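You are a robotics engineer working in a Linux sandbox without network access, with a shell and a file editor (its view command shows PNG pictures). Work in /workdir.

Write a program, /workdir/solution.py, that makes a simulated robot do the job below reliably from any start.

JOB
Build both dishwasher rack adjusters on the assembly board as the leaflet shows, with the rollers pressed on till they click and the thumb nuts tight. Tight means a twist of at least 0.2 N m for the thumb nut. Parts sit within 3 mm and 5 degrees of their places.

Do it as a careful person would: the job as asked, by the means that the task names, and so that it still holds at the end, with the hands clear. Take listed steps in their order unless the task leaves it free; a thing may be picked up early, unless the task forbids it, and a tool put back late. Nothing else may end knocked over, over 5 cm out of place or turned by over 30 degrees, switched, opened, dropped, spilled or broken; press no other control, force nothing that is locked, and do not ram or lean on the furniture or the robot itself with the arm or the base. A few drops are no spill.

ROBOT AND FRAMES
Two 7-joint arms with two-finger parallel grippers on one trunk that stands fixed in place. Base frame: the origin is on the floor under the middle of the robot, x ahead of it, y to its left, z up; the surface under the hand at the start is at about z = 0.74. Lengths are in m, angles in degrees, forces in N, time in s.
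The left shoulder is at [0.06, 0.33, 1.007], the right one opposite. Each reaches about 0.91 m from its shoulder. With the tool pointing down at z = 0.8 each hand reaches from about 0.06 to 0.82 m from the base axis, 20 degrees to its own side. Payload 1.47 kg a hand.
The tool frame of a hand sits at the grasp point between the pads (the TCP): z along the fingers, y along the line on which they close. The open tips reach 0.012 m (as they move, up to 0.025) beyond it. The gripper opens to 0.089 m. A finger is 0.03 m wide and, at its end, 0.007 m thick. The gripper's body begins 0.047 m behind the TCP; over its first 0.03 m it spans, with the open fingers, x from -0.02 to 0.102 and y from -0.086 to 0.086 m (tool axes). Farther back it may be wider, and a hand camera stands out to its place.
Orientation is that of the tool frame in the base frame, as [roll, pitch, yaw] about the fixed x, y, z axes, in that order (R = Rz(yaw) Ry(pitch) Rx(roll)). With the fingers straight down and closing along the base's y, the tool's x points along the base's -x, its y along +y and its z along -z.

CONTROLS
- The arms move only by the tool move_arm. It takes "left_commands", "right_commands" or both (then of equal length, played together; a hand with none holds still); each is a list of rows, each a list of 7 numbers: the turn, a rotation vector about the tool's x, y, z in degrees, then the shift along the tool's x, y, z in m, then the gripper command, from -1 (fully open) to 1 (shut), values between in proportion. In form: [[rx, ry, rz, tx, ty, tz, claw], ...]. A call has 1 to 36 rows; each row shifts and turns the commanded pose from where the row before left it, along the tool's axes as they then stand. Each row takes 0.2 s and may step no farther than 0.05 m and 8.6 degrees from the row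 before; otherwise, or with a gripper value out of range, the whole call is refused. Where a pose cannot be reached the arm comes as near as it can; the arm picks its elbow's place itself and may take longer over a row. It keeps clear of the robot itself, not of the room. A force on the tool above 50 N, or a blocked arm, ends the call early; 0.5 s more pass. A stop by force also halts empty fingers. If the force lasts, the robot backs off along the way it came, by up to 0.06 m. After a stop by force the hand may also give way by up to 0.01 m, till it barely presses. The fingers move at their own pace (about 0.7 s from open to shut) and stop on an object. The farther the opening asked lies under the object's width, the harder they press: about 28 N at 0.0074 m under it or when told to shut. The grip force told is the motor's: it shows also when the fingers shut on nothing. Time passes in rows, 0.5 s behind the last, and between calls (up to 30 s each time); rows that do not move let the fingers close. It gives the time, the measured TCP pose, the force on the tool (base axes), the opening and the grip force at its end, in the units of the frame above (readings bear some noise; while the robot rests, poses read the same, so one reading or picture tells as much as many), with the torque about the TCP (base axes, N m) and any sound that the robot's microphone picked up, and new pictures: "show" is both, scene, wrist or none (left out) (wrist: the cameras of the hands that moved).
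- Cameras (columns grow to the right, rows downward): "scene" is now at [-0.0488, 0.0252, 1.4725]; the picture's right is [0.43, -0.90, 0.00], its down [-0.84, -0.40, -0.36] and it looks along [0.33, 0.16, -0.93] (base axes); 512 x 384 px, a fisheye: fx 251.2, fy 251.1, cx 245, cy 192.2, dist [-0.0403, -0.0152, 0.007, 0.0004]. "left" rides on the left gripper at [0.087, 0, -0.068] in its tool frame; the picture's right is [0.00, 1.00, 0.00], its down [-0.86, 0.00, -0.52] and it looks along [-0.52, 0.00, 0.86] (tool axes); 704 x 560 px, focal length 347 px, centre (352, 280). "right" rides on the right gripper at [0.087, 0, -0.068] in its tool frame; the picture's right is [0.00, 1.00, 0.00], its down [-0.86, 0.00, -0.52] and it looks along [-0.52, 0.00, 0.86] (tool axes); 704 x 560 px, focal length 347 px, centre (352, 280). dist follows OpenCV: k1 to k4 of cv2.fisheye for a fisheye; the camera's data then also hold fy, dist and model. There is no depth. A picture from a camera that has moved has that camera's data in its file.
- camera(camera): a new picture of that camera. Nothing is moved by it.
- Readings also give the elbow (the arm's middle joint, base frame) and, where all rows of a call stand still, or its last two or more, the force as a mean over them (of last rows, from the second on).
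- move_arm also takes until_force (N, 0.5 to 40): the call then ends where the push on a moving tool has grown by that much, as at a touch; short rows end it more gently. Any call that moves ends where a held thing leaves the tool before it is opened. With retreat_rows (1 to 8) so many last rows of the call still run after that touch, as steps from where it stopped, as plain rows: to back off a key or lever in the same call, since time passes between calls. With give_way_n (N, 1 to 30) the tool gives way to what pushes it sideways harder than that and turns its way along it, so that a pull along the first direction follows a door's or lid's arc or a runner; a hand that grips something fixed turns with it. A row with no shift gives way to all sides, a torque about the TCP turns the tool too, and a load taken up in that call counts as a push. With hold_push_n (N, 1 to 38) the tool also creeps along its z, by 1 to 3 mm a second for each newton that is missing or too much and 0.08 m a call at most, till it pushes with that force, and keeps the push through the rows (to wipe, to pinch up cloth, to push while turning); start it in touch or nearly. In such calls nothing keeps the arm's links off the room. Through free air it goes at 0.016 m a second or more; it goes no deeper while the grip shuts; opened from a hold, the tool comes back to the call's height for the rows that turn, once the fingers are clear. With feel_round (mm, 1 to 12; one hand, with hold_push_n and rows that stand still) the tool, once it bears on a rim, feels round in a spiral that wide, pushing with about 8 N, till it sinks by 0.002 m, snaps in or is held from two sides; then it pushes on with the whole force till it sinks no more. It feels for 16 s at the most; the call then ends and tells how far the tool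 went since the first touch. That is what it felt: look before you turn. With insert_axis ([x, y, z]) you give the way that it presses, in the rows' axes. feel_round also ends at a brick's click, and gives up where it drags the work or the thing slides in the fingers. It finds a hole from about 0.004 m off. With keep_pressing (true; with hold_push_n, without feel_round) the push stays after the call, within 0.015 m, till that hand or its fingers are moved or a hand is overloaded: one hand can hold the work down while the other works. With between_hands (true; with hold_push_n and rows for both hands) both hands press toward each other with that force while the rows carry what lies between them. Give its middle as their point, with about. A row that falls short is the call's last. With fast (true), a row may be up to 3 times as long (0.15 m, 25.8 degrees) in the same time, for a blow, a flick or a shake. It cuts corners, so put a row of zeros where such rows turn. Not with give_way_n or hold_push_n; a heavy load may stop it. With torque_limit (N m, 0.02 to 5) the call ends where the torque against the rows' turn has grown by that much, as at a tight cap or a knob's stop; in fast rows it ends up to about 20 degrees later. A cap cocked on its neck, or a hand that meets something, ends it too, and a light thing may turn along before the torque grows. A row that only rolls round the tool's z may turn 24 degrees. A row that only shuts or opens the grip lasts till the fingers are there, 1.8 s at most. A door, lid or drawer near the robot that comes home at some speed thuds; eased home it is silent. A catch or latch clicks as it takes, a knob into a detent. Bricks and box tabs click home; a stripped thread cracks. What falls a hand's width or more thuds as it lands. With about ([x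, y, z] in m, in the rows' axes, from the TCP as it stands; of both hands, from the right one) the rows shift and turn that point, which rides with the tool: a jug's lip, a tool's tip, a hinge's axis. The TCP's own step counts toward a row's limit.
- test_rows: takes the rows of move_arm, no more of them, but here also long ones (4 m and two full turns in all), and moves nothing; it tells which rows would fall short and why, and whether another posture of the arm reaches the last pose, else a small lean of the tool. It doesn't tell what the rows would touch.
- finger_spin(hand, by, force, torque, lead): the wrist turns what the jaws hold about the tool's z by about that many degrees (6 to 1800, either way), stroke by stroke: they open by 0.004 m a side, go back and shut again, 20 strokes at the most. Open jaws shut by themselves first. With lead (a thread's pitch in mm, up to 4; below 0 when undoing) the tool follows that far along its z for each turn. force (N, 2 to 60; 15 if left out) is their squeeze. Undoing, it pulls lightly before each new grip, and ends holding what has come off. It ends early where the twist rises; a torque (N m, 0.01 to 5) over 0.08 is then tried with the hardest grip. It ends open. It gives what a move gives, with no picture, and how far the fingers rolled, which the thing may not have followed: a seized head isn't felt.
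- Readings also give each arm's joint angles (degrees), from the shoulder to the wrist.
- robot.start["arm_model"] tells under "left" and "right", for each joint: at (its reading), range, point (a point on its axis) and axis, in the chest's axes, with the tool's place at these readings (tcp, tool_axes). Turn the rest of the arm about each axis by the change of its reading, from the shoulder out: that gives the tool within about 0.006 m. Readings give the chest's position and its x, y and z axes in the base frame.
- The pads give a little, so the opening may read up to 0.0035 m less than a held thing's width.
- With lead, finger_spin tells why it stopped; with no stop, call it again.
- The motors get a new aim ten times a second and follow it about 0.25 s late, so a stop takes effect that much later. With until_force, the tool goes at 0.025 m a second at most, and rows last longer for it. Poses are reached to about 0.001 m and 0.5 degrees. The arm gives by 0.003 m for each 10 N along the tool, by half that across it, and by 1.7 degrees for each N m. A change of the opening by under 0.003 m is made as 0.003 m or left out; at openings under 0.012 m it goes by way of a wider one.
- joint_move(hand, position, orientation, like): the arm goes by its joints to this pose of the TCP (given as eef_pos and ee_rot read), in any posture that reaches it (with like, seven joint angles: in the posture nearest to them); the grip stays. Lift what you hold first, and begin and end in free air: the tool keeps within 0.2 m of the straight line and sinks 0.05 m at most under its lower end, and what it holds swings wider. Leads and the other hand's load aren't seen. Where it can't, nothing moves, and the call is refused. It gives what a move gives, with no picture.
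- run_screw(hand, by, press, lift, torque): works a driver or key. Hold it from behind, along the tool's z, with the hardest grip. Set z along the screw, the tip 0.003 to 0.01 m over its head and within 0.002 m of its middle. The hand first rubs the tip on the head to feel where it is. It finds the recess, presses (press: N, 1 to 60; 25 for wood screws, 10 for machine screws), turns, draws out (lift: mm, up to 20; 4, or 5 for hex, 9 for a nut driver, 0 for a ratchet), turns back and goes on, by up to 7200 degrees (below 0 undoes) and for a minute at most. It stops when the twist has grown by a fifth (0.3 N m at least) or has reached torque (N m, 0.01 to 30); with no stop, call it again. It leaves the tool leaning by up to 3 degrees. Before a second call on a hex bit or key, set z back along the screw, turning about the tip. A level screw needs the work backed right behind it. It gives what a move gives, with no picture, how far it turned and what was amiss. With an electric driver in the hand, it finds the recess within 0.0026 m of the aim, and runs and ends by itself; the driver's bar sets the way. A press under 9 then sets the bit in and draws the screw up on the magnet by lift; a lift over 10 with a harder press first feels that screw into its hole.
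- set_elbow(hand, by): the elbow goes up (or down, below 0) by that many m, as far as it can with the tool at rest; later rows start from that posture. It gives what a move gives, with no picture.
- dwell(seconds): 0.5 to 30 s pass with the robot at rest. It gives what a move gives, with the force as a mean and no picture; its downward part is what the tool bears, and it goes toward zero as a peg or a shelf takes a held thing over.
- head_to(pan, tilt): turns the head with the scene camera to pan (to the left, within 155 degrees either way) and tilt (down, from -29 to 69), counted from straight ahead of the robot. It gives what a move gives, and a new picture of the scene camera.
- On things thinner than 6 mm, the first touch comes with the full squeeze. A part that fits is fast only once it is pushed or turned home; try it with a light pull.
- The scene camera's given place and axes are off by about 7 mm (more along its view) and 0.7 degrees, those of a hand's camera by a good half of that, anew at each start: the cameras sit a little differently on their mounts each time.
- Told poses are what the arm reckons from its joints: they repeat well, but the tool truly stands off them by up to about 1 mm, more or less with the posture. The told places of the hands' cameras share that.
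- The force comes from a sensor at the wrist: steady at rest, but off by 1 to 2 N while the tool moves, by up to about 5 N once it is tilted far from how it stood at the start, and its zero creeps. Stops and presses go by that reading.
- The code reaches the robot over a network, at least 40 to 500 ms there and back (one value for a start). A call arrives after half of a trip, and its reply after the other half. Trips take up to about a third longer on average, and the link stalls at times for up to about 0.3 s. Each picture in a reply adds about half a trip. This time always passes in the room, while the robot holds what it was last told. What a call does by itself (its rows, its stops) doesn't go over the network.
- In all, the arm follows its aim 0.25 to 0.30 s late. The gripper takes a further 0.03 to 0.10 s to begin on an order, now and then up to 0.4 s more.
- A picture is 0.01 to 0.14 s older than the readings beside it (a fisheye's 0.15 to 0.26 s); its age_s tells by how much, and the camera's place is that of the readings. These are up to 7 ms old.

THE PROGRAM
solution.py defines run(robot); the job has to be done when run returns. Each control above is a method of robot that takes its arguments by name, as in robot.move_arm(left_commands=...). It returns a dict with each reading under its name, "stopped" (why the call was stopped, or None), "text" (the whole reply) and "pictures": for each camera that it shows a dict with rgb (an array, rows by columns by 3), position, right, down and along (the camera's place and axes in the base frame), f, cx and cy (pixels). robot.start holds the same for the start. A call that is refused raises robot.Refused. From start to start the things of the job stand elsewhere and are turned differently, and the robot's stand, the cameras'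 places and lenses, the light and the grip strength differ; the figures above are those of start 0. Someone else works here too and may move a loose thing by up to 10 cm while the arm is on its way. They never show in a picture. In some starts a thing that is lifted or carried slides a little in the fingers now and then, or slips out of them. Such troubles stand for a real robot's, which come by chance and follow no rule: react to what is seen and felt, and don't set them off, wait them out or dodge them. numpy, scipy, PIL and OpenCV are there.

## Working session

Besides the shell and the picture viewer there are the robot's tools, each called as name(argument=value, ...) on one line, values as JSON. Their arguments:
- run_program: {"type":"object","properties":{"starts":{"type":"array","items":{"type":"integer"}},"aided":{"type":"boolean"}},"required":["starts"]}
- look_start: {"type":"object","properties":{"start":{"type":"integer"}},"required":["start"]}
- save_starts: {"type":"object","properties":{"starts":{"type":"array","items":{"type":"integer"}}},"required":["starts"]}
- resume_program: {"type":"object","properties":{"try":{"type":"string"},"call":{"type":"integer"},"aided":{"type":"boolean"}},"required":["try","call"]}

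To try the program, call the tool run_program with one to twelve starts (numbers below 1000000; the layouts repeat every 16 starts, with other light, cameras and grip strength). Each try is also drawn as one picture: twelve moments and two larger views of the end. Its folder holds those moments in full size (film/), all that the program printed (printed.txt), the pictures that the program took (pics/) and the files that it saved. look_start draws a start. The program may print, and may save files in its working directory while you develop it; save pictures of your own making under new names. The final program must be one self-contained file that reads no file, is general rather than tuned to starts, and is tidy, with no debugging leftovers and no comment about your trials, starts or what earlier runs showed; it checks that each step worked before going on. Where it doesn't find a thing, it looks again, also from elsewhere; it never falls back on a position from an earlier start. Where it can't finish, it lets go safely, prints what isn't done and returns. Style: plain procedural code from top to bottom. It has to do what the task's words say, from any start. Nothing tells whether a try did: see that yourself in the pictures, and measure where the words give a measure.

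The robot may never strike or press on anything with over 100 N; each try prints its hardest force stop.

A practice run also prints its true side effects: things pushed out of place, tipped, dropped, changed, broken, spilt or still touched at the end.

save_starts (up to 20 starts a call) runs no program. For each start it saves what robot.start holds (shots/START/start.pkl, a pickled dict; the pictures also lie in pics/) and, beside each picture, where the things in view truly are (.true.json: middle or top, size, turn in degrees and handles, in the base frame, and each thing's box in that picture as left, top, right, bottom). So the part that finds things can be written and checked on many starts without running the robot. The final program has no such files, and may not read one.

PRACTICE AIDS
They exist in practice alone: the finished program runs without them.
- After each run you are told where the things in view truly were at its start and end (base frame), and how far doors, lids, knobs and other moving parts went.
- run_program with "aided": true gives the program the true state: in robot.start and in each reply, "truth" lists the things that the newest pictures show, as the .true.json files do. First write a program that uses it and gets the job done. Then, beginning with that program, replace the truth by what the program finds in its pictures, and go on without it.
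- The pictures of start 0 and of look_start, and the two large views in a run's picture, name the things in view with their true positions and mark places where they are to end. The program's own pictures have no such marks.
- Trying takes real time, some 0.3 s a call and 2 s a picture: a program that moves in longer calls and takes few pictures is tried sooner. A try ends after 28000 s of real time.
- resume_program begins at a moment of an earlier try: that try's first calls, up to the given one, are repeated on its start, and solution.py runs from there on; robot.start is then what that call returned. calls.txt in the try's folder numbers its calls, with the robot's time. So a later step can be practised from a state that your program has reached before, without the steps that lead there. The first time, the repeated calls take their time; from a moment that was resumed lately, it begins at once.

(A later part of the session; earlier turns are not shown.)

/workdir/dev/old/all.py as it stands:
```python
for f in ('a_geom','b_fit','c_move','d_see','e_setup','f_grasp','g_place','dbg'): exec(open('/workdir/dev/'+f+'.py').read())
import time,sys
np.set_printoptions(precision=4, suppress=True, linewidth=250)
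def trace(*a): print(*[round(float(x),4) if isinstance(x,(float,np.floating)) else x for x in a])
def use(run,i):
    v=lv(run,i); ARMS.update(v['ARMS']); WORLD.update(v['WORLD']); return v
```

```bash
cd /workdir/dev; cat f2_stray.py; cat trace.py xdrop.py
```

```text
# ---------------------------------------------------------------- parts that have strayed or tipped over

STEEP = 70.0
LOOK_ALIKE = {"spring": ("carrier", "roller", "button"), "carrier": ("roller", "spring"), "button": ("carrier",),
              "slider": ("nut",), "nut": ("slider",)}
HANDLES = {"carrier": drum(*STUDS[0], 10, 20, 5.5)["corners"], "cover": SHAPES["cover"]["solids"][1]["corners"],
           "nut": SHAPES["nut"]["solids"][2]["corners"]}


def patches(view, kind, known):
    """The patches of about the size and colour of this kind, as (middle pixel, mask)."""
    shape = SHAPES[kind]
    found = []
    for blob in blobs(view, kind, known):
        pixel = np.argwhere(blob).mean(0)[::-1]
        point = on_level(view, pixel, WORLD["desk"] + 0.015)
        area = max(silhouette(view, [(shape, frame(point - shape["middle"]))]).sum(), 1)
        if 0.25 < blob.sum() / area < 2.2:
            found = [other for other in found if not np.any(other[1] & blob)] + [(pixel, blob)]
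    return found


def close_up(view, blob, point, span, known):
    """A small picture round the point with a weight for each pixel: 1 on the patch, -1 off it, 0 where unknown."""
    zoom = 40 * np.linalg.norm(point - view["camera"][:3, 3]) / (span * view["f"])
    shift = 40 - zoom * project(view, point)
    weights = (2.0 * blob - 1) * (1 - finger_mask(view, 4)) * (1 - silhouette(view, known))
    weights = cv2.warpAffine(weights, np.column_stack([zoom * np.eye(2), shift]), (80, 80))
    return dict(view, f=zoom * view["f"], centre=zoom * view["centre"] + shift, rgb=weights / (1 + np.sum(weights[weights > 0])))


def any_pose(views, masks, hand, kind, point, known):
    """The pose, however turned, at which a part of this kind best covers the masks, and how well it fits."""
    shape = SHAPES[kind]
    small = [close_up(view, mask, point, 1.7 * np.linalg.norm(shape["corners"] - shape["middle"], axis=1).max(), known)
             for view, mask in zip(views, masks)]

    floor = min(ground(hand, point + offset) for offset in circle(0, 0, 0, shape["radius"] / MM, 8)[0])

    def sunk(pose):
        return max(floor - carry(pose, shape["corners"])[:, 2].min(), 0)

    def cover(pose):
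        covered = [np.sum(view["rgb"] * silhouette(view, [(shape, pose)])) for view in small]
        return np.mean(covered) - max(sunk(pose) - MM, 0) / 0.01

    middle, random = shape["middle"], np.random.default_rng(0)
    poses = [flat(*point, yaw) @ frame(turn=(0, lean, 0)) @ flat(0, 0, 0, spin) @ frame(-middle)
             for lean in np.linspace(0, 180, 9)
             for yaw in np.linspace(0, 360, int(16 * np.sin(np.radians(lean))) + 1, endpoint=False)
             for spin in ((0,) if kind in ROUND else range(0, 360, 15))]
    seeds, results = [], []
    for pose in sorted((raised(pose, sunk(pose)) for pose in poses), key=cover, reverse=True):
        if len(seeds) < 10 and all(np.linalg.norm(turn_of(pose @ inverse(seed))) > 40 for seed in seeds):
            seeds.append(pose)
    for pose in seeds:
        score = cover(pose)
        for size in np.geomspace(1, 0.1, 300):
            step = random.normal(size=6) * size * (random.random(6) < 0.4)
            trial = shifted(turned(pose, 12 * step[3:], carry(pose, middle)), 3 * MM * step[:3])
            trial_score = cover(trial)
            if trial_score > score:
                pose, score = trial, trial_score
        resting = raised(pose, ground(hand, point) - carry(pose, shape["corners"])[:, 2].min())
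        for guess in (pose, resting):
            pose, support = fit(views, shape, guess, (2, 2, 2, 5, 5, 5), shapes_of(obstacles(hand)), 4)
            results.append((pose, support + cover(pose)))
            trace("    candidate", support, cover(pose), score, lean_of(pose), carry(pose, middle))
    return max(results, key=lambda result: result[1])


def bore_shows(views, roller):
    """Whether the roller's upper end, as the pose has it, shows the dark bore of its underside."""
    shades = [[np.median(sample(view["hsv"][..., 2], project(view, carry(roller, circle(0, 0, 15.6, radius, 12)[0]))[None]))
               for radius in (2, 8)]
              for view in views if roller[:3, 2] @ (view["camera"] - roller)[:3, 3] > 0.05]
    return any(inner < 0.5 * outer for inner, outer in shades)


def right_side_up(views, kind, pose):
    """Of the two poses in which a part with like outlines at both ends fits the pictures, the one to go by."""
    if kind not in ("slider", "spring", "roller"):
        return pose
    poses = [pose, turned(pose, 180 * pose[:3, 1], carry(pose, SHAPES[kind]["middle"]))]
    return max(poses, key=lambda pose: pose[:3, 2] @ (0.3, 0, 1) + 0.5 * pose[0, 0] * (kind == "slider")
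               - 3 * (kind == "roller" and bore_shows(views, pose)))


def examine(robot, hand, kind, point, known):
    """Looks at a patch from three sides; returns the pose of the part that it shows, or None."""
    views, pixels, masks = [], [], []
    trace("examining", WORLD.update(examining=point) or point)
    for yaw, tilt in ((0, 45), (70, 5), (-70, 5)):
        view = look_at(robot, hand, point, 0.17, yaw, tilt)
        near = [(np.linalg.norm(pixel - project(view, point)), pixel, mask) for pixel, mask in patches(view, kind, known)]
        distance, pixel, mask = min(near, key=lambda patch: patch[0], default=(np.inf, None, None))
        if distance < 0.25 * view["f"]:
            views, pixels, masks = views + [view], pixels + [pixel], masks + [mask]
    if len(views) < 2:
        return None
    levels = [np.array([on_level(view, pixel, WORLD["desk"] + height) for view, pixel in zip(views, pixels)])
              for height in np.arange(0.005, 0.07, 0.001)]
    point = min(levels, key=lambda points: points.var(0).sum()).mean(0)
    pose, score = any_pose(views, masks, hand, kind, point, known)
    trace("examined", kind, len(views), score, point, pose[:3, 3], lean_of(pose), yaw_of(pose))
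    return right_side_up(views, kind, pose) if score > 1.0 else None


def hunt(robot, hand, kind, last):
    """Looks for a part that was last known at this pose, from there outward; returns its pose or None."""
    arm = ARMS[hand]
    known = shapes_of(part for part in obstacles(hand) if part[0] in (kind, *LOOK_ALIKE.get(kind, ())))
    known.append((SHAPES["board pins"], arm["board"]))
    places = [carry(arm["board"], (x, y * SIDE[hand], 0)) for x in (-0.14, 0.04) for y in (0.04, 0.22, 0.4)]
    places.sort(key=lambda place: np.linalg.norm(place - last[:3, 3]))
    tried = []
    for place in [last[:3, 3]] + places:
        view = look_at(robot, hand, (*place[:2], WORLD["desk"] + 0.015), 0.24)
        points = [on_level(view, pixel, WORLD["desk"] + 0.02) for pixel, _ in patches(view, kind, known)]
        for point in sorted(points, key=lambda point: np.linalg.norm(point - last[:3, 3]))[:3]:
            in_range = np.all(np.abs(carry(inverse(arm["board"]), point)[:2] - (-0.05, 0.22 * SIDE[hand])) < (0.22, 0.3))
            if in_range and all(np.linalg.norm(point - other) > 0.02 for other in tried):
                tried.append(point)
                pose = examine(robot, hand, kind, point, known)
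                if pose is not None:
                    return pose
    return None


def heading(kind, pose):
    """The hand's yaw for the usual grip on the part or, if it has tipped, for righting it; None if any will do."""
    lean = lean_of(pose)
    if kind in ROUND and not 35 < lean < 145:
        return None
    axis = pose[:3, 0 if lean <= 35 else 2 if lean < 145 else 1]
    return np.degrees(np.arctan2(axis[1], axis[0]))


def plan_pinch(hand, kind, part, failed=()):
    """The best way to get hold of a part however it lies, unlike those that failed: cost, tool pose and opening."""
    corners = carry(part, HANDLES.get(kind, SHAPES[kind]["corners"]))
    middle = corners.mean(0)
    bottom = max(corners[:, 2].min(), ground(hand, middle))
    around = columns(obstacles(hand), np.array([*middle[:2], bottom - 0.003]), 0.08)
    wanted, tipped = heading(kind, part), lean_of(part) > 35
    stances = []
    for number, yaw in enumerate(range(-90, 91, 15) if wanted is None else wrap(wanted + np.arange(0, 360, 90))):
        ahead = flat(0, 0, 0, yaw)
        spread = carry(inverse(ahead), corners)
        depth, width, height = np.ptp(spread, axis=0)
        point = carry(ahead, (spread.min(0) + spread.max(0)) / 2 * (1, 1, 0))
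        highest = height / 2 - MM if kind in ROUND and wanted is not None else height - 3.5 * MM
        for tilt, low in itertools.product((0, 10, 20, 30, 40), np.arange(MM, highest, 2 * MM)):
            tool = pinch_pose(point + UP * (bottom + low), width, yaw, tilt, lead=min(depth / 2 + 2 * MM, 15.5 * MM))
            cost, tool, opening = rate_stance(hand, tool, width, around, (2, 4, 7))
            cost += 3 * (wanted is not None and number > 0 or tipped and tilt > 0) + tilt / 20 + 6 * (low / height) ** 2
            cost += 4 * sum(np.linalg.norm(turn_of(tool @ inverse(other))) < 25 for other in failed)
            stances.append((cost + 100 * (width > OPEN - 0.006), tool, opening))
    return min(stances, key=lambda stance: stance[0])


def plan_release(hand, kind, grip):
    """A tool pose that sets the held part on a free place of the tray, better to be taken and as upright as may be."""
    arm = ARMS[hand]
    tilt = 180 - lean_of(arm["aim"])
    upright = (np.degrees(np.arctan2(grip[0, 2], -grip[2, 2])) + 140) % 360 - 140
    if abs(grip[1, 2]) < 0.6 and -35 < upright and (upright < STEEP + 35 or tilt < 6):
        tilt = np.clip(upright, 0, STEEP)
    steep = tilt > 40
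    outline = carry(grip, SHAPES[kind]["points"][::2])
    load = np.vstack([carry(grip, SHAPES[kind]["corners"]), finger_points(arm["opening"], 0)])
    choices = []
    for yaw in (0,) if steep else range(-105, 106, 15):
        tool = tool_pose((0, 0, 0), yaw, tilt)
        tool = shifted(tool, -carry(tool @ grip, SHAPES[kind]["middle"]))
        tool = raised(tool, -carry(tool, load)[:, 2].min())
        after = heading(kind, tool @ grip) or 0.0
        for x, y in itertools.product(np.arange(-0.13, 0.131, 0.01), np.arange(-0.09, 0.091, 0.01)):
            place = shifted(tool, carry(arm["tray"], (x, y, 0)))
            cost = (after / 70) ** 2 + ((x + 0.07) / 0.15) ** 2 + (y / (0.04 if steep else 0.15)) ** 2
            choices.append((cost + reach_cost(hand, place), place))
    around = columns(obstacles(hand), arm["tray"][:3, 3], 0.25)
    best = (np.inf, None)
    for cost, place in sorted(choices, key=lambda choice: choice[0]):
        if cost >= best[0]:
            break
        room = depth_outside(around, carry(place, outline) * (1, 1, 0) + UP * arm["tray"][2, 3]).min()
        cost += max(0, 1 - room / 0.025) ** 2 * 6 + 50 * (room < 0.002)
        if cost < best[0]:
            cost += max(0, 5 - clearance(around, place, arm["opening"] + 0.012) / MM) ** 2
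            best = min(best, (cost, place), key=lambda choice: choice[0])
    trace("release", kind, best[0], upright, tilt, yaw_of_tool(best[1]), carry(inverse(arm["tray"]), carry(best[1] @ grip, SHAPES[kind]["middle"])) / MM)
    return best[1]


def lay_down(robot, hand, kind, grip):
    """Sets the held part down on the tray; tells whether it stayed in the fingers till there."""
    arm = ARMS[hand]
    place = plan_release(hand, kind, grip)
    over_place = tool_pose(place[:3, 3] + 0.05 * UP, yaw_of_tool(place), 180 - lean_of(arm["aim"]))
    haul(robot, hand, kind, grip, over_place)
    if not empty(hand):
        move(robot, hand, [raised(place, 0.05), raised(place, 0.008)], step=0.02, turn=6, still=2)
    kept = not empty(hand)
    if kept:
        lower(robot, hand, raised(place, -0.008))
    arm["last"] = arm["pose"] @ grip
    let_go(robot, hand, max(arm["opening"] + 0.012, 0.024), 0.05)
    if lean_of(arm["aim"]) < 140:
        go_home(robot, hand)
    return kept


def relay(robot, hand, kind, part, failed):
    """Takes a part however it lies and lays it better; a hold that doesn't work is added to the failed ones."""
    cost, pick, opening = plan_pinch(hand, kind, part, failed)
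    trace("pinch", kind, cost, 180 - lean_of(pick), yaw_of_tool(pick), opening, pick[:3, 3])
    if cost > 100:
        raise RuntimeError("a %s lies where the %s hand can't take it" % (kind, hand))
    ARMS[hand]["last"] = part
    height = carry(part, SHAPES[kind]["corners"])[:, 2].max() - carry(pick, finger_points(opening, 0))[:, 2].min()
    travel(robot, hand, raised(pick, height + 0.02), opening)
    if not close_on(robot, hand, pick, opening, height + 0.004, 0.004):
        let_go(robot, hand, opening)
    elif lay_down(robot, hand, kind, inverse(ARMS[hand]["pose"]) @ part):
        return
    failed.append(pick)


def make_room(robot, hand, kind, part):
    """Lays the loose parts that crowd this one somewhere else."""
    arm, corners = ARMS[hand], carry(part, SHAPES[kind]["corners"])
    for other, pose in arm["loose"]:
        if depth_outside(SHAPES[other], carry(inverse(pose), corners)).min() < 0.012:
            trace("## make room", other)
            rest_of_them = [loose for loose in arm["loose"] if loose[1] is not pose]
            arm["loose"] = rest_of_them + [(kind, part)]
            relay(robot, hand, other, pose, [])
            arm["loose"] = rest_of_them + [(other, levelled(arm["last"], arm["tray"]))]


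def missing(hand, kind):
    arm = ARMS[hand]
    return [other for other, _ in arm["loose"]].count(kind) < arm["needed"].count(kind)


def restock(robot, hand, kind, seat):
    """Finds a missing part and rights it till it lies ready to be taken."""
    arm, failed = ARMS[hand], []
    for _ in range(12):
        part = hunt(robot, hand, kind, arm["last"])
        if part is None:
            find_tray(robot, hand)
            survey(robot, hand)
            return
        level = flat(*part[:2, 3], ground(hand, part[:3, 3]), 0 if kind in ROUND else yaw_of(part))
        if (lean_of(part) < (15 if kind in ROUND else 5) and abs(part[2, 3] - level[2, 3]) < 0.003
                and not plan_grasp(hand, kind, level, arm["station"] @ seat)["cramped"]):
            arm["loose"].append((kind, level))
            return
        if plan_pinch(hand, kind, part, failed)[0] > CRAMPED:
            make_room(robot, hand, kind, part)
        relay(robot, hand, kind, part, failed)


def fetch(robot, hand, kind, seat):
    """Picks up a part of this kind for this seat; returns the plan with the part's pose in the hand, or None."""
    arm, shape = ARMS[hand], SHAPES[kind]
    plans = [plan_grasp(hand, kind, pose, arm["station"] @ seat) for other, pose in arm["loose"] if other == kind]
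    if not plans:
        raise RuntimeError("no %s for the %s adjuster is to be found" % (kind, hand))
    plan = min(plans, key=lambda plan: plan["cost"])
    arm["last"] = plan["part"]
    if not plan["cramped"]:
        travel(robot, hand, raised(plan["pick"], 0.035), min(OPEN, plan["open"] + 0.03))
        arm["loose"] = note_parts(look(robot, hand), arm["loose"], hand, ())
    part = min((pose for other, pose in arm["loose"] if other == kind and apart(pose, plan["part"]) < 0.01),
               key=lambda pose: apart(pose, plan["part"]), default=None)
    arm["loose"] = [other for other in arm["loose"] if other[1] is not part]
    if part is None or plan["cramped"]:
        return None
    trace("seen", kind, (part[:3, 3] - plan["part"][:3, 3]) / MM, yaw_of(part) - yaw_of(plan["part"]))
    pick = part @ inverse(plan["part"]) @ plan["pick"]
    height = shape["height"] - plan["low"] * MM + 0.003
    if not (close_on(robot, hand, pick, plan["open"], height, 0.0015) and holds(hand, kind)):
        let_go(robot, hand, plan["open"])
        return None
    view = look(robot, hand)
    guess = shifted(part, view["tool"][:3, 1] * ((view["tool"][:3, 3] - pick[:3, 3]) @ view["tool"][:3, 1]))
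    seen, support = fit([view], shape, guess, (1, 1, 0.1, 0.1, 0.1, 0.01 if kind in ROUND else 1.5))
    trace("gripped", support, (seen[:3, 3] - part[:3, 3]) / MM, turn_of(seen @ inverse(part)))
    return dict(plan, support=support, grip=inverse(view["tool"]) @ (seen if support > 0.5 else guess))


import pickle as _pk, base64 as _b64, traceback as _tb, sys as _sys
np.set_printoptions(precision=4, suppress=True, linewidth=250)
_look, _run = look, run
_N = {'pic': 0, 'time': 0.0, 'call': 0}
_LOG = open('trace.txt', 'w')
def _fmt(x):
    if isinstance(x, (float, np.floating)): return '%.4g' % x
    if isinstance(x, np.ndarray): return '[' + ' '.join(('%.4f' if np.abs(x).max() < 1.0 and np.abs(x).max() > 0.5 and abs(x[-1]) > 0.7 else '%.2f') % v for v in x.ravel()) + ']'
    return str(x)
def trace(*a):
    print('%.0fs c%d p%d' % (_N['time'], _N['call'], _N['pic']), *[_fmt(x) for x in a], file=_LOG, flush=True)
def sounds(reply):
    return [l for l in reply['text'].split('\n') if l.startswith('heard')]
def checkpoint(robot, name):
    trace('=== ' + name)
    loc = {}
    _pk.dump((ARMS, WORLD, _N, loc), open('c%04d.pkl' % _N['call'], 'wb'))
def look(robot, hand, *a, **k):
    v = _look(robot, hand, *a, **k)
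    _N['pic'] += 1
    d = {k: v[k] for k in ('f', 'centre', 'told', 'camera', 'tool')}
    d['opening'] = ARMS[hand]['opening']; d['time'] = _N['time']
    d['jpg'] = cv2.imencode('.jpg', v['rgb'][:, :, ::-1], [cv2.IMWRITE_JPEG_QUALITY, 95, cv2.IMWRITE_JPEG_SAMPLING_FACTOR, cv2.IMWRITE_JPEG_SAMPLING_FACTOR_444])[1]
    d['ARMS'] = ARMS; d['WORLD'] = WORLD
    _pk.dump(d, open('v%03d.pkl' % _N['pic'], 'wb'))
    return v
class _Proxy:
    def __init__(self, robot):
        self._r = robot; self.start = robot.start; self.Refused = robot.Refused; self._t = open('replies.txt', 'w')
    def __getattr__(self, name):
        def call(**k):
            _N['call'] += 1
            r = getattr(self._r, name)(**k)
            _N['time'] = r.get('time_s', _N['time'])
            print('## c%d' % _N['call'], name, {a: (len(b) if 'commands' in a else b) for a, b in k.items()}, '\n' + r['text'], file=self._t, flush=True)
            if name != 'camera' and (sounds(r) or (r.get('stopped') and 'until_force' not in k)): trace('!!', name, r.get('stopped'), sounds(r))
            return r
        return call
def run(robot):
    robot = _Proxy(robot)
    try:
        if _STATE:
            a, w, n, loc = _pk.loads(_b64.b64decode(_STATE))
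            ARMS.update(a); WORLD.update(w); _N.update(n); WORLD.setdefault('heard', ''); WORLD.setdefault('middle', ARMS['left']['board'][1, 3])
            for arm in ARMS.values():
                arm.setdefault('home', arm['board'])
                if np.shape(arm.get('offset')) != (4, 4): arm['offset'] = np.eye(4)
            resumed(robot, loc)
        else:
            _run(robot)
    except Exception:
        trace(_tb.format_exc()); print(_tb.format_exc()[-600:])
def remaining():
    return [(h, k, s) for h, k, s in steps() if not any(k == o and np.allclose(s, p) for o, p in ARMS[h]["built"])]
def resumed(robot, loc):
    work(robot, remaining())
    for hand in HANDS: withdraw(robot, hand)
    trace("=== done")
_STATE = None
def work(robot, to_do):
    seed = int(robot.start['pictures']['left']['rgb'].astype(int).sum()); rng = np.random.default_rng(seed)
    kinds = list(rng.permutation(['slider', 'pawl', 'nut', 'button', 'spring', 'roller']))[:5] + [str(rng.choice(['cover', 'carrier']))]
    hand = str(rng.choice(HANDS))
    for n, kind in enumerate(kinds):
        kind = str(kind)
        if n == 3:
            withdraw(robot, hand); hand = 'left' if hand == 'right' else 'right'
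        arm = ARMS[hand]; seat = SEATS[kind][0]
        checkpoint(robot, 'drop %s %s' % (hand, kind))
        try:
            plan = fetch(robot, hand, kind, seat)
            if plan is None:
                trace('## no plan')
                restock(robot, hand, kind, seat)
                continue
            start = arm['aim']; goal = raised(plan['place'], 0.02)
            path = between(start, goal, 0.02, 8)
            k = int(len(path) * rng.uniform(0, 0.9) ** 2)
            up = raised(path[k], WORLD['desk'] + 0.042 - plan['part'][2, 3] + start[2, 3] - path[k][2, 3] + (0.012 if kind in('slider','cover','carrier') else 0.005))
            haul(robot, hand, kind, plan['grip'], up)
            tilt = rng.choice([0, 25, 45]) if kind not in ('cover', 'carrier') else 0
            move(robot, hand, [raised(turned(arm['aim'], tilt * arm['aim'][:3, 1], arm['aim'][:3, 3]), tilt * 0.0003)], still=1)
            ahead = (goal[:3, 3] - start[:3, 3]) * (1, 1, 0); ahead *= 0.06 / np.linalg.norm(ahead)
            move(robot, hand, [raised(shifted(arm['aim'], ahead), 0.02)], opening=arm['opening'] + 0.02, step=0.025, still=2)
            arm['last'] = arm['pose'] @ plan['grip']
            trace('## dropped', kind, tilt, arm['last'][:3, 3])
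            restock(robot, hand, kind, seat)
            trace('## result', kind, 'MISSING' if missing(hand, kind) else 'ok')
        except RuntimeError as e:
            trace('## result', kind, 'ERROR', e)
        while missing(hand, kind): arm['needed'].remove(kind)
```

```bash
cd /workdir/dev; cat g_place.py h_run.py; cat dr.py st.py sk.py lw.py
```

```text
# ---------------------------------------------------------------- putting a part in its place

def seat_at(x, y, z):
    return flat(x * MM, y * MM, z * MM)


SEATS = {"carrier": [seat_at(0, 0, 0)], "roller": [seat_at(*at, 6) for at in AXLES], "slider": [seat_at(-12, 15, 5)],
         "spring": [seat_at(*SPRING_POST, 5)], "pawl": [seat_at(*PAWL_PIN, 5)], "button": [seat_at(*SPRING_POST, 16)],
         "cover": [seat_at(-16.05, 0, 20)], "nut": [seat_at(*at, 24) for at in STUDS]}


def outline_of(hand):
    """The pose of this hand's carrier if it lies exactly in its printed outline."""
    return ARMS[hand]["board"] @ seat_at(0, STATIONS[hand], 0)


def note_board(hand, board):
    change = levelled(board, ARMS[hand]["board"]) @ inverse(ARMS[hand]["board"])
    for arm in ARMS.values():
        arm["board"], arm["station"] = change @ arm["board"], change @ arm["station"]


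def find_station(view, hand, extra=()):
    """Follows the board and this hand's carrier in the picture; returns the station as seen there, or None."""
    arm = ARMS[hand]
    board, support = arm["board"], 0.0
    for spread, reach in (((4, 4, 0.1, 0.02, 0.02, 1.5), 12), ((1, 1, 0.3, 0.05, 0.05, 0.4), 4)):
        change = board @ inverse(arm["board"])
        others = [(shape, change @ pose) for shape, pose in shapes_of(standing(hand)[1:])] + list(extra)
        board, support = fit([view], SHAPES["board"], board, spread, others, reach)
    trace("  board", support, (board[:3, 3] - arm["board"][:3, 3]) / MM, yaw_of(board) - yaw_of(arm["board"]))
    if support < 0.45:
        return None
    note_board(hand, board)
    if not arm["built"]:
        return board @ seat_at(0, STATIONS[hand], 0)
    pins = carry(outline_of(hand), (0.053, 0, 0))
    guesses = [arm["station"]] + [turned(outline_of(hand), UP * yaw, pins) for yaw in (0, -1.5, 1.5)]
    assembly = joined([(SHAPES[kind], seat[:3, 3]) for kind, seat in arm["built"]])
    station, support = best_fit([view], assembly, guesses, (0.7, 0.7, 0.3, 0.05, 0.05, 0.7), extra, pivot=pins)
    others = shapes_of((kind, station @ seat) for kind, seat in arm["built"][1:]) + list(extra)
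    carrier, borne_out = fit([view], SHAPES["carrier"], station, (0.4, 0.4, 0.2, 0.03, 0.03, 0.2), others, 2.5)
    trace("  station", support, borne_out, (carrier[:3, 3] - station[:3, 3]) / MM, (station[:3, 3] - arm["station"][:3, 3]) / MM, yaw_of(carrier) - yaw_of(outline_of(hand)))
    if support < 0.45:
        return None
    station = carrier if borne_out > 0.5 else station
    arm["station"] = levelled(station, arm["station"])
    return station


def regain_station(robot, hand):
    """Looks for the station from above, wherever the board has got to."""
    views = []
    for y in (0.0, 0.1, -0.08):
        views.append(look_at(robot, hand, carry(ARMS[hand]["board"], (0, y * SIDE[hand], 0)), 0.27))
        if find_station(views[-1], hand) is not None:
            return
        board = find_slab(views, "board", ARMS[hand]["board"][2, 3], (-0.5, 0.5))[0]
        board, support = fit(views, SHAPES["board"], board, (6, 6, 0.1, 0.02, 0.02, 2), reach=16)
        if support > 0.35:
            note_board(hand, board)
    raise RuntimeError("the %s carrier is not to be seen on the board" % hand)


def in_hand(view, kind, plan):
    """The pose of the held part in the picture, and whether it has slid since it was gripped."""
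    shape, guess = SHAPES[kind], view["tool"] @ plan["grip"]
    pinch = carry(guess, np.array([*GRIPS[kind]["at"], plan["low"] + 4]) * MM)
    spin = 0.01 if kind in ROUND else 2 if kind == "carrier" else 0.3
    options = {"axes": flat(0, 0, 0, yaw_of_tool(view["tool"])), "pivot": pinch}
    held, support = fit([view], shape, guess, (0.5, 0.3, 0.15, 0.3, 0.5, spin), **options)
    moved = np.linalg.norm((carry(held @ inverse(guess), pinch) - pinch) * (0.5, 0.5, 1))
    trace("  held", kind, plan["support"], support, moved / MM, turn_of(held @ inverse(guess)))
    if (plan["support"] < 0.6 or support > 0.68 * plan["support"]) and moved < 0.8 * MM and lean_of(held) < 2:
        return held if support > 0.5 else guess, False
    guesses = [raised(turned(guess, angle * view["tool"][:3, 1], pinch), -slide)
               for angle in (0, -12, 12, -28, 28) for slide in (0, 0.004)]
    slid, better = best_fit([view], shape, guesses, (2, 0.3, 2, 0.5, 5, spin), **options)
    trace("## slid", better, (slid[:3, 3] - guess[:3, 3]) / MM, turn_of(slid @ inverse(guess)))
    return slid if better > support + 0.15 else held, True


def work_in(robot, hand, goal, slack, overrun):
    """Lowers the held part till the tool is within slack of the goal, feeling round lightly wherever it catches."""
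    radius, lowest = 1.0 * MM, np.inf
    while radius < 3 * MM and not empty(hand):
        height = lower(robot, hand, raised(goal, -overrun)) - overrun
        if height < slack:
            return True
        radius = 1.0 * MM if height < lowest - 2 * MM else radius + 0.45 * MM
        lowest = min(lowest, height)
        middle = aim_for(hand, raised(goal, height - 2 * MM))
        move(robot, hand, circles(middle, [radius] * 8) + [middle], still=1)
    return False


def bring(robot, hand, kind, plan, seat, wary):
    """Carries the held part to its seat, works it in and lets go; else lays it down. Tells whether it went in."""
    arm, grip, station = ARMS[hand], plan["grip"], ARMS[hand]["station"]
    entry, drop = GRIPS[kind]["entry"] * MM, GRIPS[kind]["drop"] * MM
    haul(robot, hand, kind, grip, raised(plan["place"], entry + 0.008 - drop))
    for _ in range(2):
        if empty(hand):
            break
        view = look(robot, hand)
        held, slid = in_hand(view, kind, plan)
        station = find_station(view, hand, [(SHAPES[kind], held)])
        if wary and (slid or station is None):
            grip = inverse(view["tool"]) @ held
            break
        goal = (arm["station"] if station is None else station) @ seat
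        turn = 0.0 if kind in ROUND else wrap(yaw_of(goal) - yaw_of(held))
        tool = shifted(turned(view["tool"], UP * turn, held[:3, 3]), goal[:3, 3] - held[:3, 3])
        steer(robot, hand, raised(tool, entry + 2.5 * MM))
        if work_in(robot, hand, raised(tool, drop), 2 * MM, 0 if drop else MM):
            trace("down", kind, (arm["pose"][:3, 3] - tool[:3, 3]) / MM, arm["force"])
            arm["last"] = goal
            set_opening(robot, hand, plan["free"])
            return True
        move(robot, hand, [aim_for(hand, raised(tool, entry + 0.008))], step=0.005, still=2)
    trace("## not in", kind, arm["opening"], station is None)
    if empty(hand):
        arm["last"] = arm["pose"] @ grip
        let_go(robot, hand, plan["free"])
    else:
        lay_down(robot, hand, kind, grip)
    if station is None:
        regain_station(robot, hand)
    return False


def sits(views, hand, kind, seat):
    """Whether the pictures show the part in its seat."""
    shape, place = SHAPES[kind], ARMS[hand]["station"] @ seat
    others = shapes_of(standing(hand)[1:])
    seen, support = fit(views, shape, place, (1, 1, 2, 1, 1, 0.01 if kind in ROUND else 2), others)
    covered = [colour_mask(view, COLOURS[kind])[silhouette(view, [(shape, seen)]) > finger_mask(view, 3)] for view in views]
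    error = inverse(place) @ seen
    trace("placed", kind, support, np.concatenate(covered).mean(), error[:3, 3] / MM, turn_of(error))
    return (support > (0.3 if kind == "button" else 0.5) and np.concatenate(covered).mean() > 0.4
            and np.linalg.norm(error[:3, 3]) < 2.5 * MM and np.linalg.norm(turn_of(error)) < 4.5)


def check_seat(robot, hand, kind, seat):
    """Looks whether the part sits in its seat, from further sides if the first picture doesn't show that."""
    move(robot, hand, [], opening=0.06, still=3)
    place = ARMS[hand]["station"] @ seat
    view = look(robot, hand)
    find_station(view, hand, [(SHAPES[kind], place)])
    if sits([view], hand, kind, seat):
        return True
    views = [look_at(robot, hand, place[:3, 3], 0.16, yaw, tilt) for yaw, tilt in ((0, 40), (70, 5), (-70, 5))]
    return sits(views, hand, kind, seat)


def press_roller(robot, hand, seat):
    """Presses on the roller with the shut finger tips; tells whether it snapped onto its axle."""
    arm = ARMS[hand]
    top = carry(arm["station"] @ seat, UP * SHAPES["roller"]["height"])
    turn = frame((0, 0, 0), turn_of(arm["pose"]))
    touch = shifted(turn, top - carry(turn, (-0.0155 if lean_of(turn) < 177.5 else 0, 0, tip_depth(0))))
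    move(robot, hand, [aim_for(hand, raised(touch, 0.008))], opening=0.0, still=4)
    for force in (22, 34):
        if "snap" not in WORLD["heard"]:
            lower(robot, hand, raised(touch, -0.03), force, 0.0015)
    trace("pressed", WORLD["heard"], (arm["pose"][:3, 3] - touch[:3, 3]) / MM, arm["force"])
    move(robot, hand, [raised(touch, 0.03)], step=0.01)
    return "snap" in WORLD["heard"]


# ---------------------------------------------------------------- screwing a nut down

PITCH = 1.0 * MM
THREAD = 6 * MM
TIGHT = 0.2
NUT_FREE = 0.034


def nut_hold(nut, yaw, tilt):
    return pinch_pose(carry(nut, 0.0145 * UP), GRIPS["nut"]["width"] * MM, yaw, tilt, rise=5 * MM)


def stroke_range(hand, nut):
    """A tilt at which the hand can swing far round the nut, and the yaws at which a stroke begins and ends."""
    choices = []
    for tilt in range(0, 36, 5):
        yaws = [yaw for yaw in range(-90, 91, 5) if spare_reach(hand, nut_hold(nut, yaw, tilt)) > 0.01]
        if yaws:
            choices.append((yaws[-1] - yaws[0] - 3 * tilt, tilt, yaws[-1], yaws[0]))
    return max(choices)[1:]


def swing(robot, hand, nut, tilt, yaw, shift=(0, 0, 0), opening=None, **options):
    """Turns the hand round the nut's axis to this yaw, adding the shift on the way; the fingers move first."""
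    arm = ARMS[hand]
    start, turn = yaw_of_tool(arm["aim"]), 24 if options.get("fast") else 8
    poses = [aim_for(hand, shifted(nut_hold(nut, start + share * (yaw - start), tilt), share * np.array(shift)))
             for share in np.linspace(0, 1, int(1.2 * abs(yaw - start) / turn) + 2)[1:]]
    return move(robot, hand, [arm["aim"]] * (opening is not None) + poses, opening, turn=turn, still=2, **options)


def twist_on(hand, nut):
    """The twist that the nut takes from the hand."""
    arm = ARMS[hand]
    return (arm["moment"] + np.cross(arm["pose"][:3, 3] - nut[:3, 3], arm["force"]))[2]


def tighten(robot, hand, nut, tilt, first, last):
    """Twists the snug nut in small steps till it is well tight or the pads slip; returns the greatest twist."""
    swing(robot, hand, nut, tilt, first)
    idle, twists = twist_on(hand, nut), [0.0]
    set_opening(robot, hand, 0.0)
    for yaw in range(first - 4, last - 1, -4):
        swing(robot, hand, nut, tilt, yaw)
        twists.append(twist_on(hand, nut) - idle)
        if twists[-1] > 1.5 * TIGHT or max(twists) > max(1.2 * TIGHT, 1.2 * twists[-1]):
            break
    trace("twists", idle, np.array(twists), ARMS[hand]["grip"], ARMS[hand]["force"])
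    return max(twists)


def homeward(hand, nut):
    """A small shift that leans the strokes against any creeping of the loose board."""
    arm = ARMS[hand]
    back = (arm["home"] @ inverse(arm["board"]) @ nut - nut)[:3, 3]
    return back / max(1.0, np.linalg.norm(back) / (2.5 * MM))


def screw_down(robot, hand, seat):
    """Runs the nut down its stud stroke by stroke and tightens it; tells whether there was a nut to turn."""
    arm = ARMS[hand]
    nut = raised(arm["station"] @ seat, THREAD)
    tilt, first, last = stroke_range(hand, nut)
    middle = (first + last) // 2
    trace("strokes", tilt, first, last)
    move(robot, hand, [nut_hold(nut, yaw_of_tool(arm["aim"]), tilt)], opening=NUT_FREE)
    turns, snug, twists = 0.0, False, []
    for count in range(90):
        start = min(first, middle + 24) if snug else first
        swing(robot, hand, nut, tilt, start, opening=NUT_FREE, fast=True)
        if snug or count % 2 == 0:
            note_offset(hand, 0.5)
            find_station(look(robot, hand), hand, [(SHAPES["nut"], nut)])
        nut = raised(arm["station"] @ seat, max(THREAD - turns * PITCH, 0))
        if snug:
            twists.append(tighten(robot, hand, nut, tilt, start, max(last, middle - 24)))
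            snug = twists[-1] > 0.5 * TIGHT
        else:
            shift = homeward(hand, nut) - MM * UP
            snug = bool(swing(robot, hand, nut, tilt, last, shift, 0.0, fast=True, torque_limit=0.15)["stopped"])
        turns += (start - yaw_of_tool(arm["pose"])) / 360
        trace("  stroke", turns, snug, arm["force"], twist_on(hand, nut), arm["opening"], (arm["pose"][:3, 3] - nut_hold(nut, yaw_of_tool(arm["pose"]), tilt)[:3, 3]) / MM, arm["joints"])
        if empty(hand):
            return False
        if max(twists, default=0) > (1.2 if len(twists) < 4 else 1.05) * TIGHT:
            set_opening(robot, hand, NUT_FREE)
            return True
        if turns > 15 or len(twists) > 8:
            break
    raise RuntimeError("a nut of the %s adjuster doesn't get tight" % hand)


def square_up(robot, hand, seat):
    """Tightening turns the carrier as far as its pins let it; this draws it back into its outline by a nut."""
    arm = ARMS[hand]
    for _ in range(3):
        swing(robot, hand, arm["station"] @ seat, 10, 0)
        note_offset(hand, 0.5)
        find_station(look(robot, hand), hand)
        nut, goal = arm["station"] @ seat, outline_of(hand) @ seat
        trace("square", (goal[:3, 3] - nut[:3, 3]) / MM)
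        if apart(nut, goal) < 1.2 * MM:
            return
        move(robot, hand, [aim_for(hand, nut_hold(nut, 0, 10))], still=1)
        set_opening(robot, hand, 0.0)
        move(robot, hand, [aim_for(hand, nut_hold(goal, 0, 10))], step=MM, still=2)
        steer(robot, hand, nut_hold(goal, 0, 10))
        set_opening(robot, hand, NUT_FREE)
        arm["station"] = outline_of(hand)


# ---------------------------------------------------------------- the job

def set_up(robot):
    WORLD.update(desk=0.74, middle=0.0, heard="")
    for hand in HANDS:
        ARMS[hand] = {"claw": -1.0, "correction": np.eye(4), "offset": np.eye(4), "built": [], "loose": [],
                      "needed": [kind for kind, seats in SEATS.items() for _ in seats]}
    take_readings(robot.start)
    for hand, arm in ARMS.items():
        arm["aim"] = arm["pose"]
    for hand, arm in ARMS.items():
        take_posture(robot, hand)
        rest(robot, hand, 4)
        arm["mount"] = inverse(arm["pose"]) @ told_camera(robot.camera(camera=hand)["pictures"][hand])
    board = find_board(robot)
    WORLD["middle"] = board[1, 3]
    withdraw(robot, "right")
    for hand, arm in ARMS.items():
        calibrate(robot, hand, board)
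        arm["station"], arm["home"] = outline_of(hand), arm["board"]
        find_tray(robot, hand)
        survey(robot, hand)
        travel(robot, hand, rest_pose(hand))


def fasten(robot, hand, kind, seat):
    """Finishes a part that has been let go on its seat; tells whether it is then as it should be."""
    if kind == "nut":
        return screw_down(robot, hand, seat)
    lift(robot, hand, 0.035)
    return press_roller(robot, hand, seat) if kind == "roller" else check_seat(robot, hand, kind, seat)


def install(robot, hand, kind, seat):
    """Fits one part, trying again from wherever it has got to when a step doesn't work."""
    arm = ARMS[hand]
    arm["last"] = arm["tray"]
    for attempt in range(10):
        if missing(hand, kind):
            trace("## restock", kind)
            restock(robot, hand, kind, seat)
        plan = fetch(robot, hand, kind, seat)
        WORLD["heard"] = ""
        if plan and bring(robot, hand, kind, plan, seat, wary=attempt % 4 < 3) and fasten(robot, hand, kind, seat):
            break
    else:
        raise RuntimeError("the %s of the %s adjuster doesn't go in" % (kind, hand))
    arm["built"].append((kind, seat))
    arm["needed"].remove(kind)
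    if not arm["needed"]:
        square_up(robot, hand, seat)
    if kind == "nut":
        go_home(robot, hand)


def withdraw(robot, hand):
    """Takes the hand clear; what it still holds is set down first."""
    arm = ARMS[hand]
    if arm["claw"] == 1 and not empty(hand):
        lower(robot, hand, raised(arm["aim"], WORLD["desk"] - arm["aim"][2, 3]), step=0.004)
        let_go(robot, hand, arm["opening"] + 0.008)
    if apart(arm["aim"], rest_pose(hand)) > 0.01:
        travel(robot, hand, rest_pose(hand))


def steps():
    """The leaflet's steps in their order, as (hand, kind, seat)."""
    order = [(hand, kind) for kind in ("carrier", "roller") for hand in HANDS]
    order += [("left", kind) for kind in ("slider", "spring", "pawl", "button", "cover", "nut")]
    order += [("right", kind) for kind in ("slider", "pawl", "spring", "button", "cover", "nut")]
    return [(hand, kind, seat) for hand, kind in order for seat in SEATS[kind]]


def work(robot, to_do):
    while to_do:
        hand, kind, seat = to_do[0]
        checkpoint(robot, "begin %s %s" % (hand, kind))
        withdraw(robot, "left" if hand == "right" else "right")
        install(robot, hand, kind, seat)
        to_do.pop(0)


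def run(robot):
    to_do = steps()
    try:
        set_up(robot)
        work(robot, to_do)
        print("Both adjusters are built.")
    except (RuntimeError, robot.Refused) as trouble:
        trace("## stopped", _tb.format_exc())
        print("Stopped:", trouble)
        print("Not done:", ", ".join("%s %s" % step[:2] for step in to_do))
    for hand in HANDS:
        withdraw(robot, hand)
    trace("=== done")
import glob,sys
for d in sorted(glob.glob(sys.argv[1]+'_*')):
    out=[];n=m=r=na=0
    for l in open(d+'/trace.txt'):
        s=l.split(' ',3)[-1].strip()
        if s.startswith('=== drop'): name=s[9:]; n=m=r=na=0; p=l.split()[2]
        n+=s.startswith('examined'); m+=s.startswith('pinch'); r+=s.startswith('## make room'); na+=s.startswith('## not arr')
        if s.startswith('## result'): out.append('%s@%s e%d p%d%s%s %s'%(name,p,n,m,' room%d'%r if r else '',' NA%d'%na if na else '',' '.join(s.split()[3:])))
        if s.startswith('## no plan'): out.append(name+'@'+p+' noplan')
        if s.startswith('## stopped') or 'Error' in l: out.append(s[:80])
    print(d,' | '.join(out))
import re,glob,sys,collections
import numpy as np
np.set_printoptions(precision=2,suppress=True,linewidth=200)
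def nums(s): return [float(x) for x in re.findall(r'-?\d+\.?\d*(?:e-?\d+)?',s)]
down=collections.defaultdict(list); placed=collections.defaultdict(list); held=collections.defaultdict(list); tw=[]; lowers=collections.defaultdict(list); gr=collections.defaultdict(list); shut=collections.defaultdict(list)
for d in sorted(glob.glob(sys.argv[1]+'_*')):
    t=[];n=0;cur=None; sq=[]
    for l in open(d+'/trace.txt'):
        w=l.split(' ',3)
        if len(w)<4: continue
        s=w[3].strip()
        if s.startswith('=== begin'): cur=s.split()[-1]
        if s.startswith('held'): held[s.split()[1]].append(nums(s)); n=0
        if s.startswith('lower'): n+=1
        if s.startswith('shut'): shut[cur].append(nums(s)[0]*1000)
        if s.startswith('down'): down[s.split()[1]].append(nums(s)); lowers[s.split()[1]].append(n)
        if s.startswith('placed'): placed[s.split()[1]].append(nums(s))
        if s.startswith('twists'): t.append(round(max(nums(s[s.index('['):s.index(']')])),2))
        if s.startswith('square'): sq.append(round(float(np.hypot(*nums(s)[:2])),1))
    print(d,t,'sq',sq)
for k in down:
    a=np.array(down[k]); print(k,'down z',a[:,2].min(),np.median(a[:,2]),a[:,2].max(),'lowers',dict(collections.Counter(lowers[k])),'shut',np.percentile(shut[k],[0,10,50,100]))
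    h=np.array(held[k]); print('   held sup0',np.percentile(h[:,0],[0,10,50]),'sup',np.percentile(h[:,1],[0,10,50]),'moved',np.percentile(h[:,2],[50,90,100]))
    if k in placed:
        p=np.array(placed[k]); print('   placed sup',p[:,0].min(),'col',p[:,1].min(),'min',p[:,2:].min(0),'max',p[:,2:].max(0))
import re,glob,sys,collections
import numpy as np
def nums(s): return [float(x) for x in re.findall(r'-?\d+\.?\d*(?:e-?\d+)?',s)]
for d in sorted(glob.glob(sys.argv[1]+'_*'))[:int(sys.argv[2])]:
    rows=None
    def out():
        if rows:
            a=np.array(rows); f=lambda v:'(%.1f %.1f)'%tuple(v)
            print(d[4:],head,'F',' '.join(f(a[i,1:3]) for i in (0,1,3,len(a)//2,-2)),' E',' '.join(f(a[i,6:8]) for i in (0,len(a)//2)),'drift',np.round(drift,1))
    for l in open(d+'/trace.txt'):
        s=l.split(' ',3)[-1].strip()
        if s.startswith('=== '): out(); rows=None; hand=s.split()[2] if 'begin' in s else ''
        if s.startswith('strokes'): rows=[]; head=hand[0]+' '+s[8:].ljust(11); drift=np.zeros(3)
        elif s.startswith('stroke') and 'False' in s: rows.append(nums(s)[:9])
        elif s.startswith('board') and rows is not None: n=nums(s); drift+=(n[1],n[2],n[4])
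import re,glob,sys,collections
import numpy as np
def nums(s): return [float(x) for x in re.findall(r'-?\d+\.?\d*(?:e-?\d+)?',s)]
kind=sys.argv[2]
for d in sorted(glob.glob(sys.argv[1]+'_*')):
    on=False; out=[]
    for l in open(d+'/trace.txt'):
        s=l.split(' ',3)[-1].strip()
        if s.startswith('=== begin'): hand=s.split()[2][0]
        if s.startswith('held '+kind): on=True; out.append('| '+hand)
        elif s.startswith('down') or s.startswith('## not in'): on=False
        elif s.startswith('lower') and on: n=nums(s); out.append('%s%.1f(%.1f,%.1f F%.1f,%.1f,%.1f)'%(s[6],n[2],n[0],n[1],n[3],n[4],n[5]))
    print(d[9:],' '.join(out)[:260])
```

```bash
cd /workdir/runs; python ../dev/dr.py 025; cat ../dev/show.py ../dev/all.py ../dev/dbg.py; awk '/=== drop left cover/{f=1} f' 025_start43/trace.txt | grep -v "candidate\|steer" | cut -c1-220 | head -60
```

```text
025_start33 right pawl@p18 e2 p1 ok | right spring@p28 e1 p0 ok | right slider@p37 noplan | left roller@p42 e1 p0 ok | left nut@p48 e4 p3 ok | left cover@p66 e1 p0 ok
025_start34 right pawl@p18 e12 p13 room1 NA2 MISSING | right spring@p68 e8 p1 MISSING | right button@p119 noplan | left slider@p124 e3 p2 ok | left roller@p138 e1 p0 ok | left cover@p144 e2 p1 ok
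025_start37 left button@p18 e1 p0 ok | left roller@p24 e5 p4 ok | left slider@p46 e1 p0 ok | right spring@p52 e6 p8 room3 ok | right nut@p81 e3 p2 ok | right cover@p95 e2 p1 ok
025_start38 right slider@p18 e1 p0 ok | right pawl@p24 e1 p0 ok | right roller@p30 e2 p1 ok | left spring@p40 e1 p0 MISSING | left button@p99 e1 p0 NA2 MISSING | left carrier@p134 e2 p1 ok
025_start39 left spring@p18 e3 p2 ok | left button@p32 e1 p0 ok | left nut@p38 e12 p12 MISSING | right slider@p88 e1 p0 ok | right roller@p94 e1 p0 ok | right cover@p100 e1 p0 ok
025_start42 right roller@p18 e2 p1 ok | right button@p28 e2 p1 ok | right spring@p41 e2 p0 ok | left nut@p64 e3 p2 ok | left slider@p78 e2 p1 ok | left carrier@p88 e1 p0 ok
025_start43 right roller@p18 e2 p1 ok | right pawl@p28 e2 p1 ok | right nut@p38 e7 p6 ok | left button@p68 e10 p3 MISSING | left spring@p148 e3 p2 ok | left cover@p162 e4 p4 MISSING
025_start45 left nut@p18 e1 p0 ok | left button@p24 e1 p0 ok | left roller@p30 e1 p0 ok | right slider@p36 e2 p1 ok | right pawl@p46 e3 p2 ok | right cover@p60 e2 p1 ok
exec(open('/workdir/dev/all.py').read())
# show.py run zoom n1 n2 ...
run,zoom=sys.argv[1],float(sys.argv[2]); ims=[]
for i in sys.argv[3:]:
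    v=lv(run,int(i)); im=v['rgb'][:,:,::-1].copy()
    if zoom>1:
        c=project(v,carry(v['tool'],(0,0,0.032))); k=zoom*500/560
        im=cv2.warpAffine(im,np.array([[k,0,250-k*c[0]],[0,k,250-k*c[1]]]),(500,500),flags=cv2.INTER_CUBIC)
    else: im=cv2.resize(im,(587,467),interpolation=cv2.INTER_AREA)
    cv2.putText(im,i,(5,20),0,.7,(255,0,255),2); ims.append(im)
sheet(ims,min(3,len(ims)) if len(ims)!=4 else 2,'/tmp/s.png')
for f in ('a_geom','b_fit','c_move','d_see','e_setup','f_grasp','f2_stray','g_place','dbg'): exec(open('/workdir/dev/'+f+'.py').read())
import time,sys
np.set_printoptions(precision=4, suppress=True, linewidth=250)
def trace(*a): print(*[round(float(x),4) if isinstance(x,(float,np.floating)) else x for x in a])
def use(run,i):
    v=lv(run,i); ARMS.update(v['ARMS']); WORLD.update(v['WORLD']); return v
import pickle
def load(p): return pickle.load(open(p,'rb'))
def mkview(pic, opening=0.0887, mount=None):
    cam=np.eye(4); cam[:3,:3]=Rotation.from_matrix(np.stack([pic['right'],pic['down'],pic['along']],1)).as_matrix(); cam[:3,3]=pic['position']
    if mount is None:
        mount=np.eye(4); mount[:3,:3]=Rotation.from_matrix(np.array([[0,1,0],[-.8556,0,-.5177],[-.5177,0,.8556]]).T).as_matrix(); mount[:3,3]=[0.0875,0,-0.068]
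        mount=mount@frame([0.0009,0.0019,0.00265],[-.17,.04,.1])
    return dict(camera=cam,f=pic['f'],centre=np.array([pic['cx'],pic['cy']]),rgb=pic['rgb'],smooth=cv2.GaussianBlur(pic['rgb'].astype(np.float32),(0,0),0.7),tool=cam@inverse(mount),fingers=fingers(opening))
def overlay(view, items, others=(), size=500, margin=20, crop=True, hull=False):
    px=[visible_edges(view,s,p,others)[1] for s,p in items]
    allp=np.vstack(px) if px else np.zeros((0,2))
    if len(allp)==0 or not crop: c=view['centre'];h=352
    else:
        c=(allp.min(0)+allp.max(0))/2;h=(allp.max(0)-allp.min(0)).max()/2+margin
    k=size/2/h
    M=np.array([[k,0,size/2-k*c[0]],[0,k,size/2-k*c[1]]])
    im=cv2.warpAffine(view['rgb'][:,:,::-1],M,(size,size),flags=cv2.INTER_CUBIC)
    for j,P in enumerate(px):
        for p in P@M[:,:2].T+M[:,2]: cv2.circle(im,(int(p[0]*16),int(p[1]*16)),16,[(255,0,255),(0,255,0),(0,255,255),(255,255,0)][j%4],-1,cv2.LINE_AA,4)
    if hull:
        for s in view['fingers']['solids']:
            P=project(view,carry(view['tool'],s['corners']))@M[:,:2].T+M[:,2]
            cv2.polylines(im,[cv2.convexHull(P.astype(np.int32))],True,(0,0,255),1)
    return im
def sheet(ims,cols,path):
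    ims=list(ims)+[np.zeros_like(ims[0])]*(-len(ims)%cols)
    cv2.imwrite(path,np.vstack([np.hstack(ims[i:i+cols]) for i in range(0,len(ims),cols)]))
def lv(run,i):
    import glob
    d=load(sorted(glob.glob(f'/workdir/runs/{run}*'),key=len)[0]+f'/v{i:03d}.pkl')
    d['rgb']=cv2.imdecode(d['jpg'],1)[:504,:,::-1].copy(); d['smooth']=cv2.GaussianBlur(d['rgb'].astype(np.float32),(0,0),0.7); d['fingers']=fingers(d['opening']); d['hsv']=cv2.cvtColor(d['smooth']/255,cv2.COLOR_RGB2HSV)
    return d
def ex(run,i,kind,hand,show=True):
    """re-runs examine on pictures i-2..i"""
    import __main__ as m
    WORLD.pop('examining',None); vs=[use(run,j) for j in (i-2,i-1,i)]
    it=iter(vs); m.look_at=lambda *a,**k: next(it)
    v=vs[0]; point=carry(v['camera'],(0,-0.15*.17,.17)); point=on_level(v,project(v,point),WORLD['desk']+.02)
    if 'examining' in WORLD: point=WORLD['examining']
    known=shapes_of(part for part in obstacles(hand) if part[0] in (kind,*LOOK_ALIKE.get(kind,())))
    known.append((SHAPES['board pins'],ARMS[hand]['board']))
    pose=examine(None,hand,kind,point,known)
    return vs,pose
1704s c698 p162 === drop left cover
1704s c698 p162 plan cover 1.277e-06 False 5.5 10 -0.06285 -0.09392 0.0216 0.0236
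1714s c701 p163 seen cover [-0.34 -0.65 0.00] 0.1535
1720s c704 p163 lower False [-0.24 -0.51 -0.49] [-0.30 -0.40 0.20] []
1722s c705 p163 shut 0.0121 28.2 [-0.24 -0.36 0.21] [-51.6, 40.7, 59.0, 122.3, -60.8, 39.1, 47.7]
1722s c706 p164 gripped 0.6678 [0.16 -2.17 -0.05] [0.01 0.00 0.00]
1731s c709 p164 hauled cover 0.0121 [-0.38 -0.44 -0.15]
1734s c711 p164 ## dropped cover 0 [0.6632 0.0483 0.8151]
1738s c714 p165 examining [0.6460 0.1106 0.7613]
1756s c722 p168 examined cover 3 1.734 [0.6445 0.1103 0.7483] [0.6424 0.1103 0.7631] 169.3 3.733
1756s c722 p168 pinch cover 1.144 0 -90.56 0.07688 [0.6423 0.0870 0.7843]
1771s c727 p168 lower False [-0.57 0.45 -0.44] [-0.60 -0.50 0.30] []
1773s c728 p168 shut 0 22 [-0.81 -0.25 5.34] [-19.3, 67.7, 67.8, 80.7, -63.2, 73.3, -37.5]
1783s c733 p169 examining [0.6382 0.1124 0.7613]
1802s c741 p172 examined cover 3 1.833 [0.6364 0.1120 0.7483] [0.6345 0.1120 0.7629] 169.9 -178.9
1802s c741 p172 pinch cover 6.797 40 89.98 0.07682 [0.6345 0.1190 0.7739]
1821s c746 p172 lower True [0.45 -0.36 10.69] [-0.80 -0.40 0.50] []
1832s c752 p173 examining [0.6370 0.1123 0.7613]
1850s c760 p176 examined cover 3 1.741 [0.6354 0.1123 0.7483] [0.6334 0.1123 0.7628] 169.5 0.8418
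1850s c760 p176 pinch cover 3.337 0 -0.1101 0.02762 [0.6334 0.0957 0.7891]
1866s c765 p176 lower False [-0.30 -0.30 -0.03] [-0.60 -0.40 0.00] []
1868s c766 p176 shut 0 19.9 [-0.48 -0.52 1.00] [-22.1, 66.2, 68.2, 85.1, -63.2, 72.3, 53.7]
1876s c771 p177 examining [0.6377 0.1358 0.7613]
1894s c779 p180 examined cover 3 1.771 [0.6355 0.1360 0.7463] [0.6338 0.1371 0.7582] 161.2 0.0817
1894s c779 p180 pinch cover 6.321 30 -89.06 0.07683 [0.6340 0.1214 0.7761]
1910s c784 p180 lower False [-0.2469 0.0351 0.9511] [-0.50 -1.20 2.30] []
1912s c785 p180 shut 0.0776 25.4 [-0.57 -1.08 2.69] [-46.2, 91.1, 84.6, 96.6, -71.2, 61.8, -44.5]
1912s c785 p180 release cover 0.4046 191.3 30.28 -3.538e-15 [-40.00 -10.00 10.54]
1921s c788 p180 hauled cover 0.0776 [-0.70 -0.43 -0.52]
1928s c790 p180 lower True [0.06 -0.30 1.82] [-0.80 -0.80 0.20] []
1966s c810 p188 tray left [0.6647 0.2514 0.7453] -0.1079 0.4333 0.6651
1981s c816 p191 gone roller 0.3913
1981s c816 p191 gone nut 0.2685
1986s c818 p192 gone pawl 0.1759
1998s c822 p194 gone roller 0.123
2003s c824 p195 gone slider 0.03093
2003s c824 p195 survey left 6 [('carrier', 0.7358, 0.2515, 0), ('spring', 0.6908, 0.19, 0), ('roller', 0.6154, 0.3309, 0), ('nut', 0.5691, 0.162, 0), ('pawl', 0.7269, 0.1645, -1), ('nut', 0.5324, 0.1949, 0)]
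2003s c824 p195 ## result cover MISSING
2009s c825 p195 === done
```

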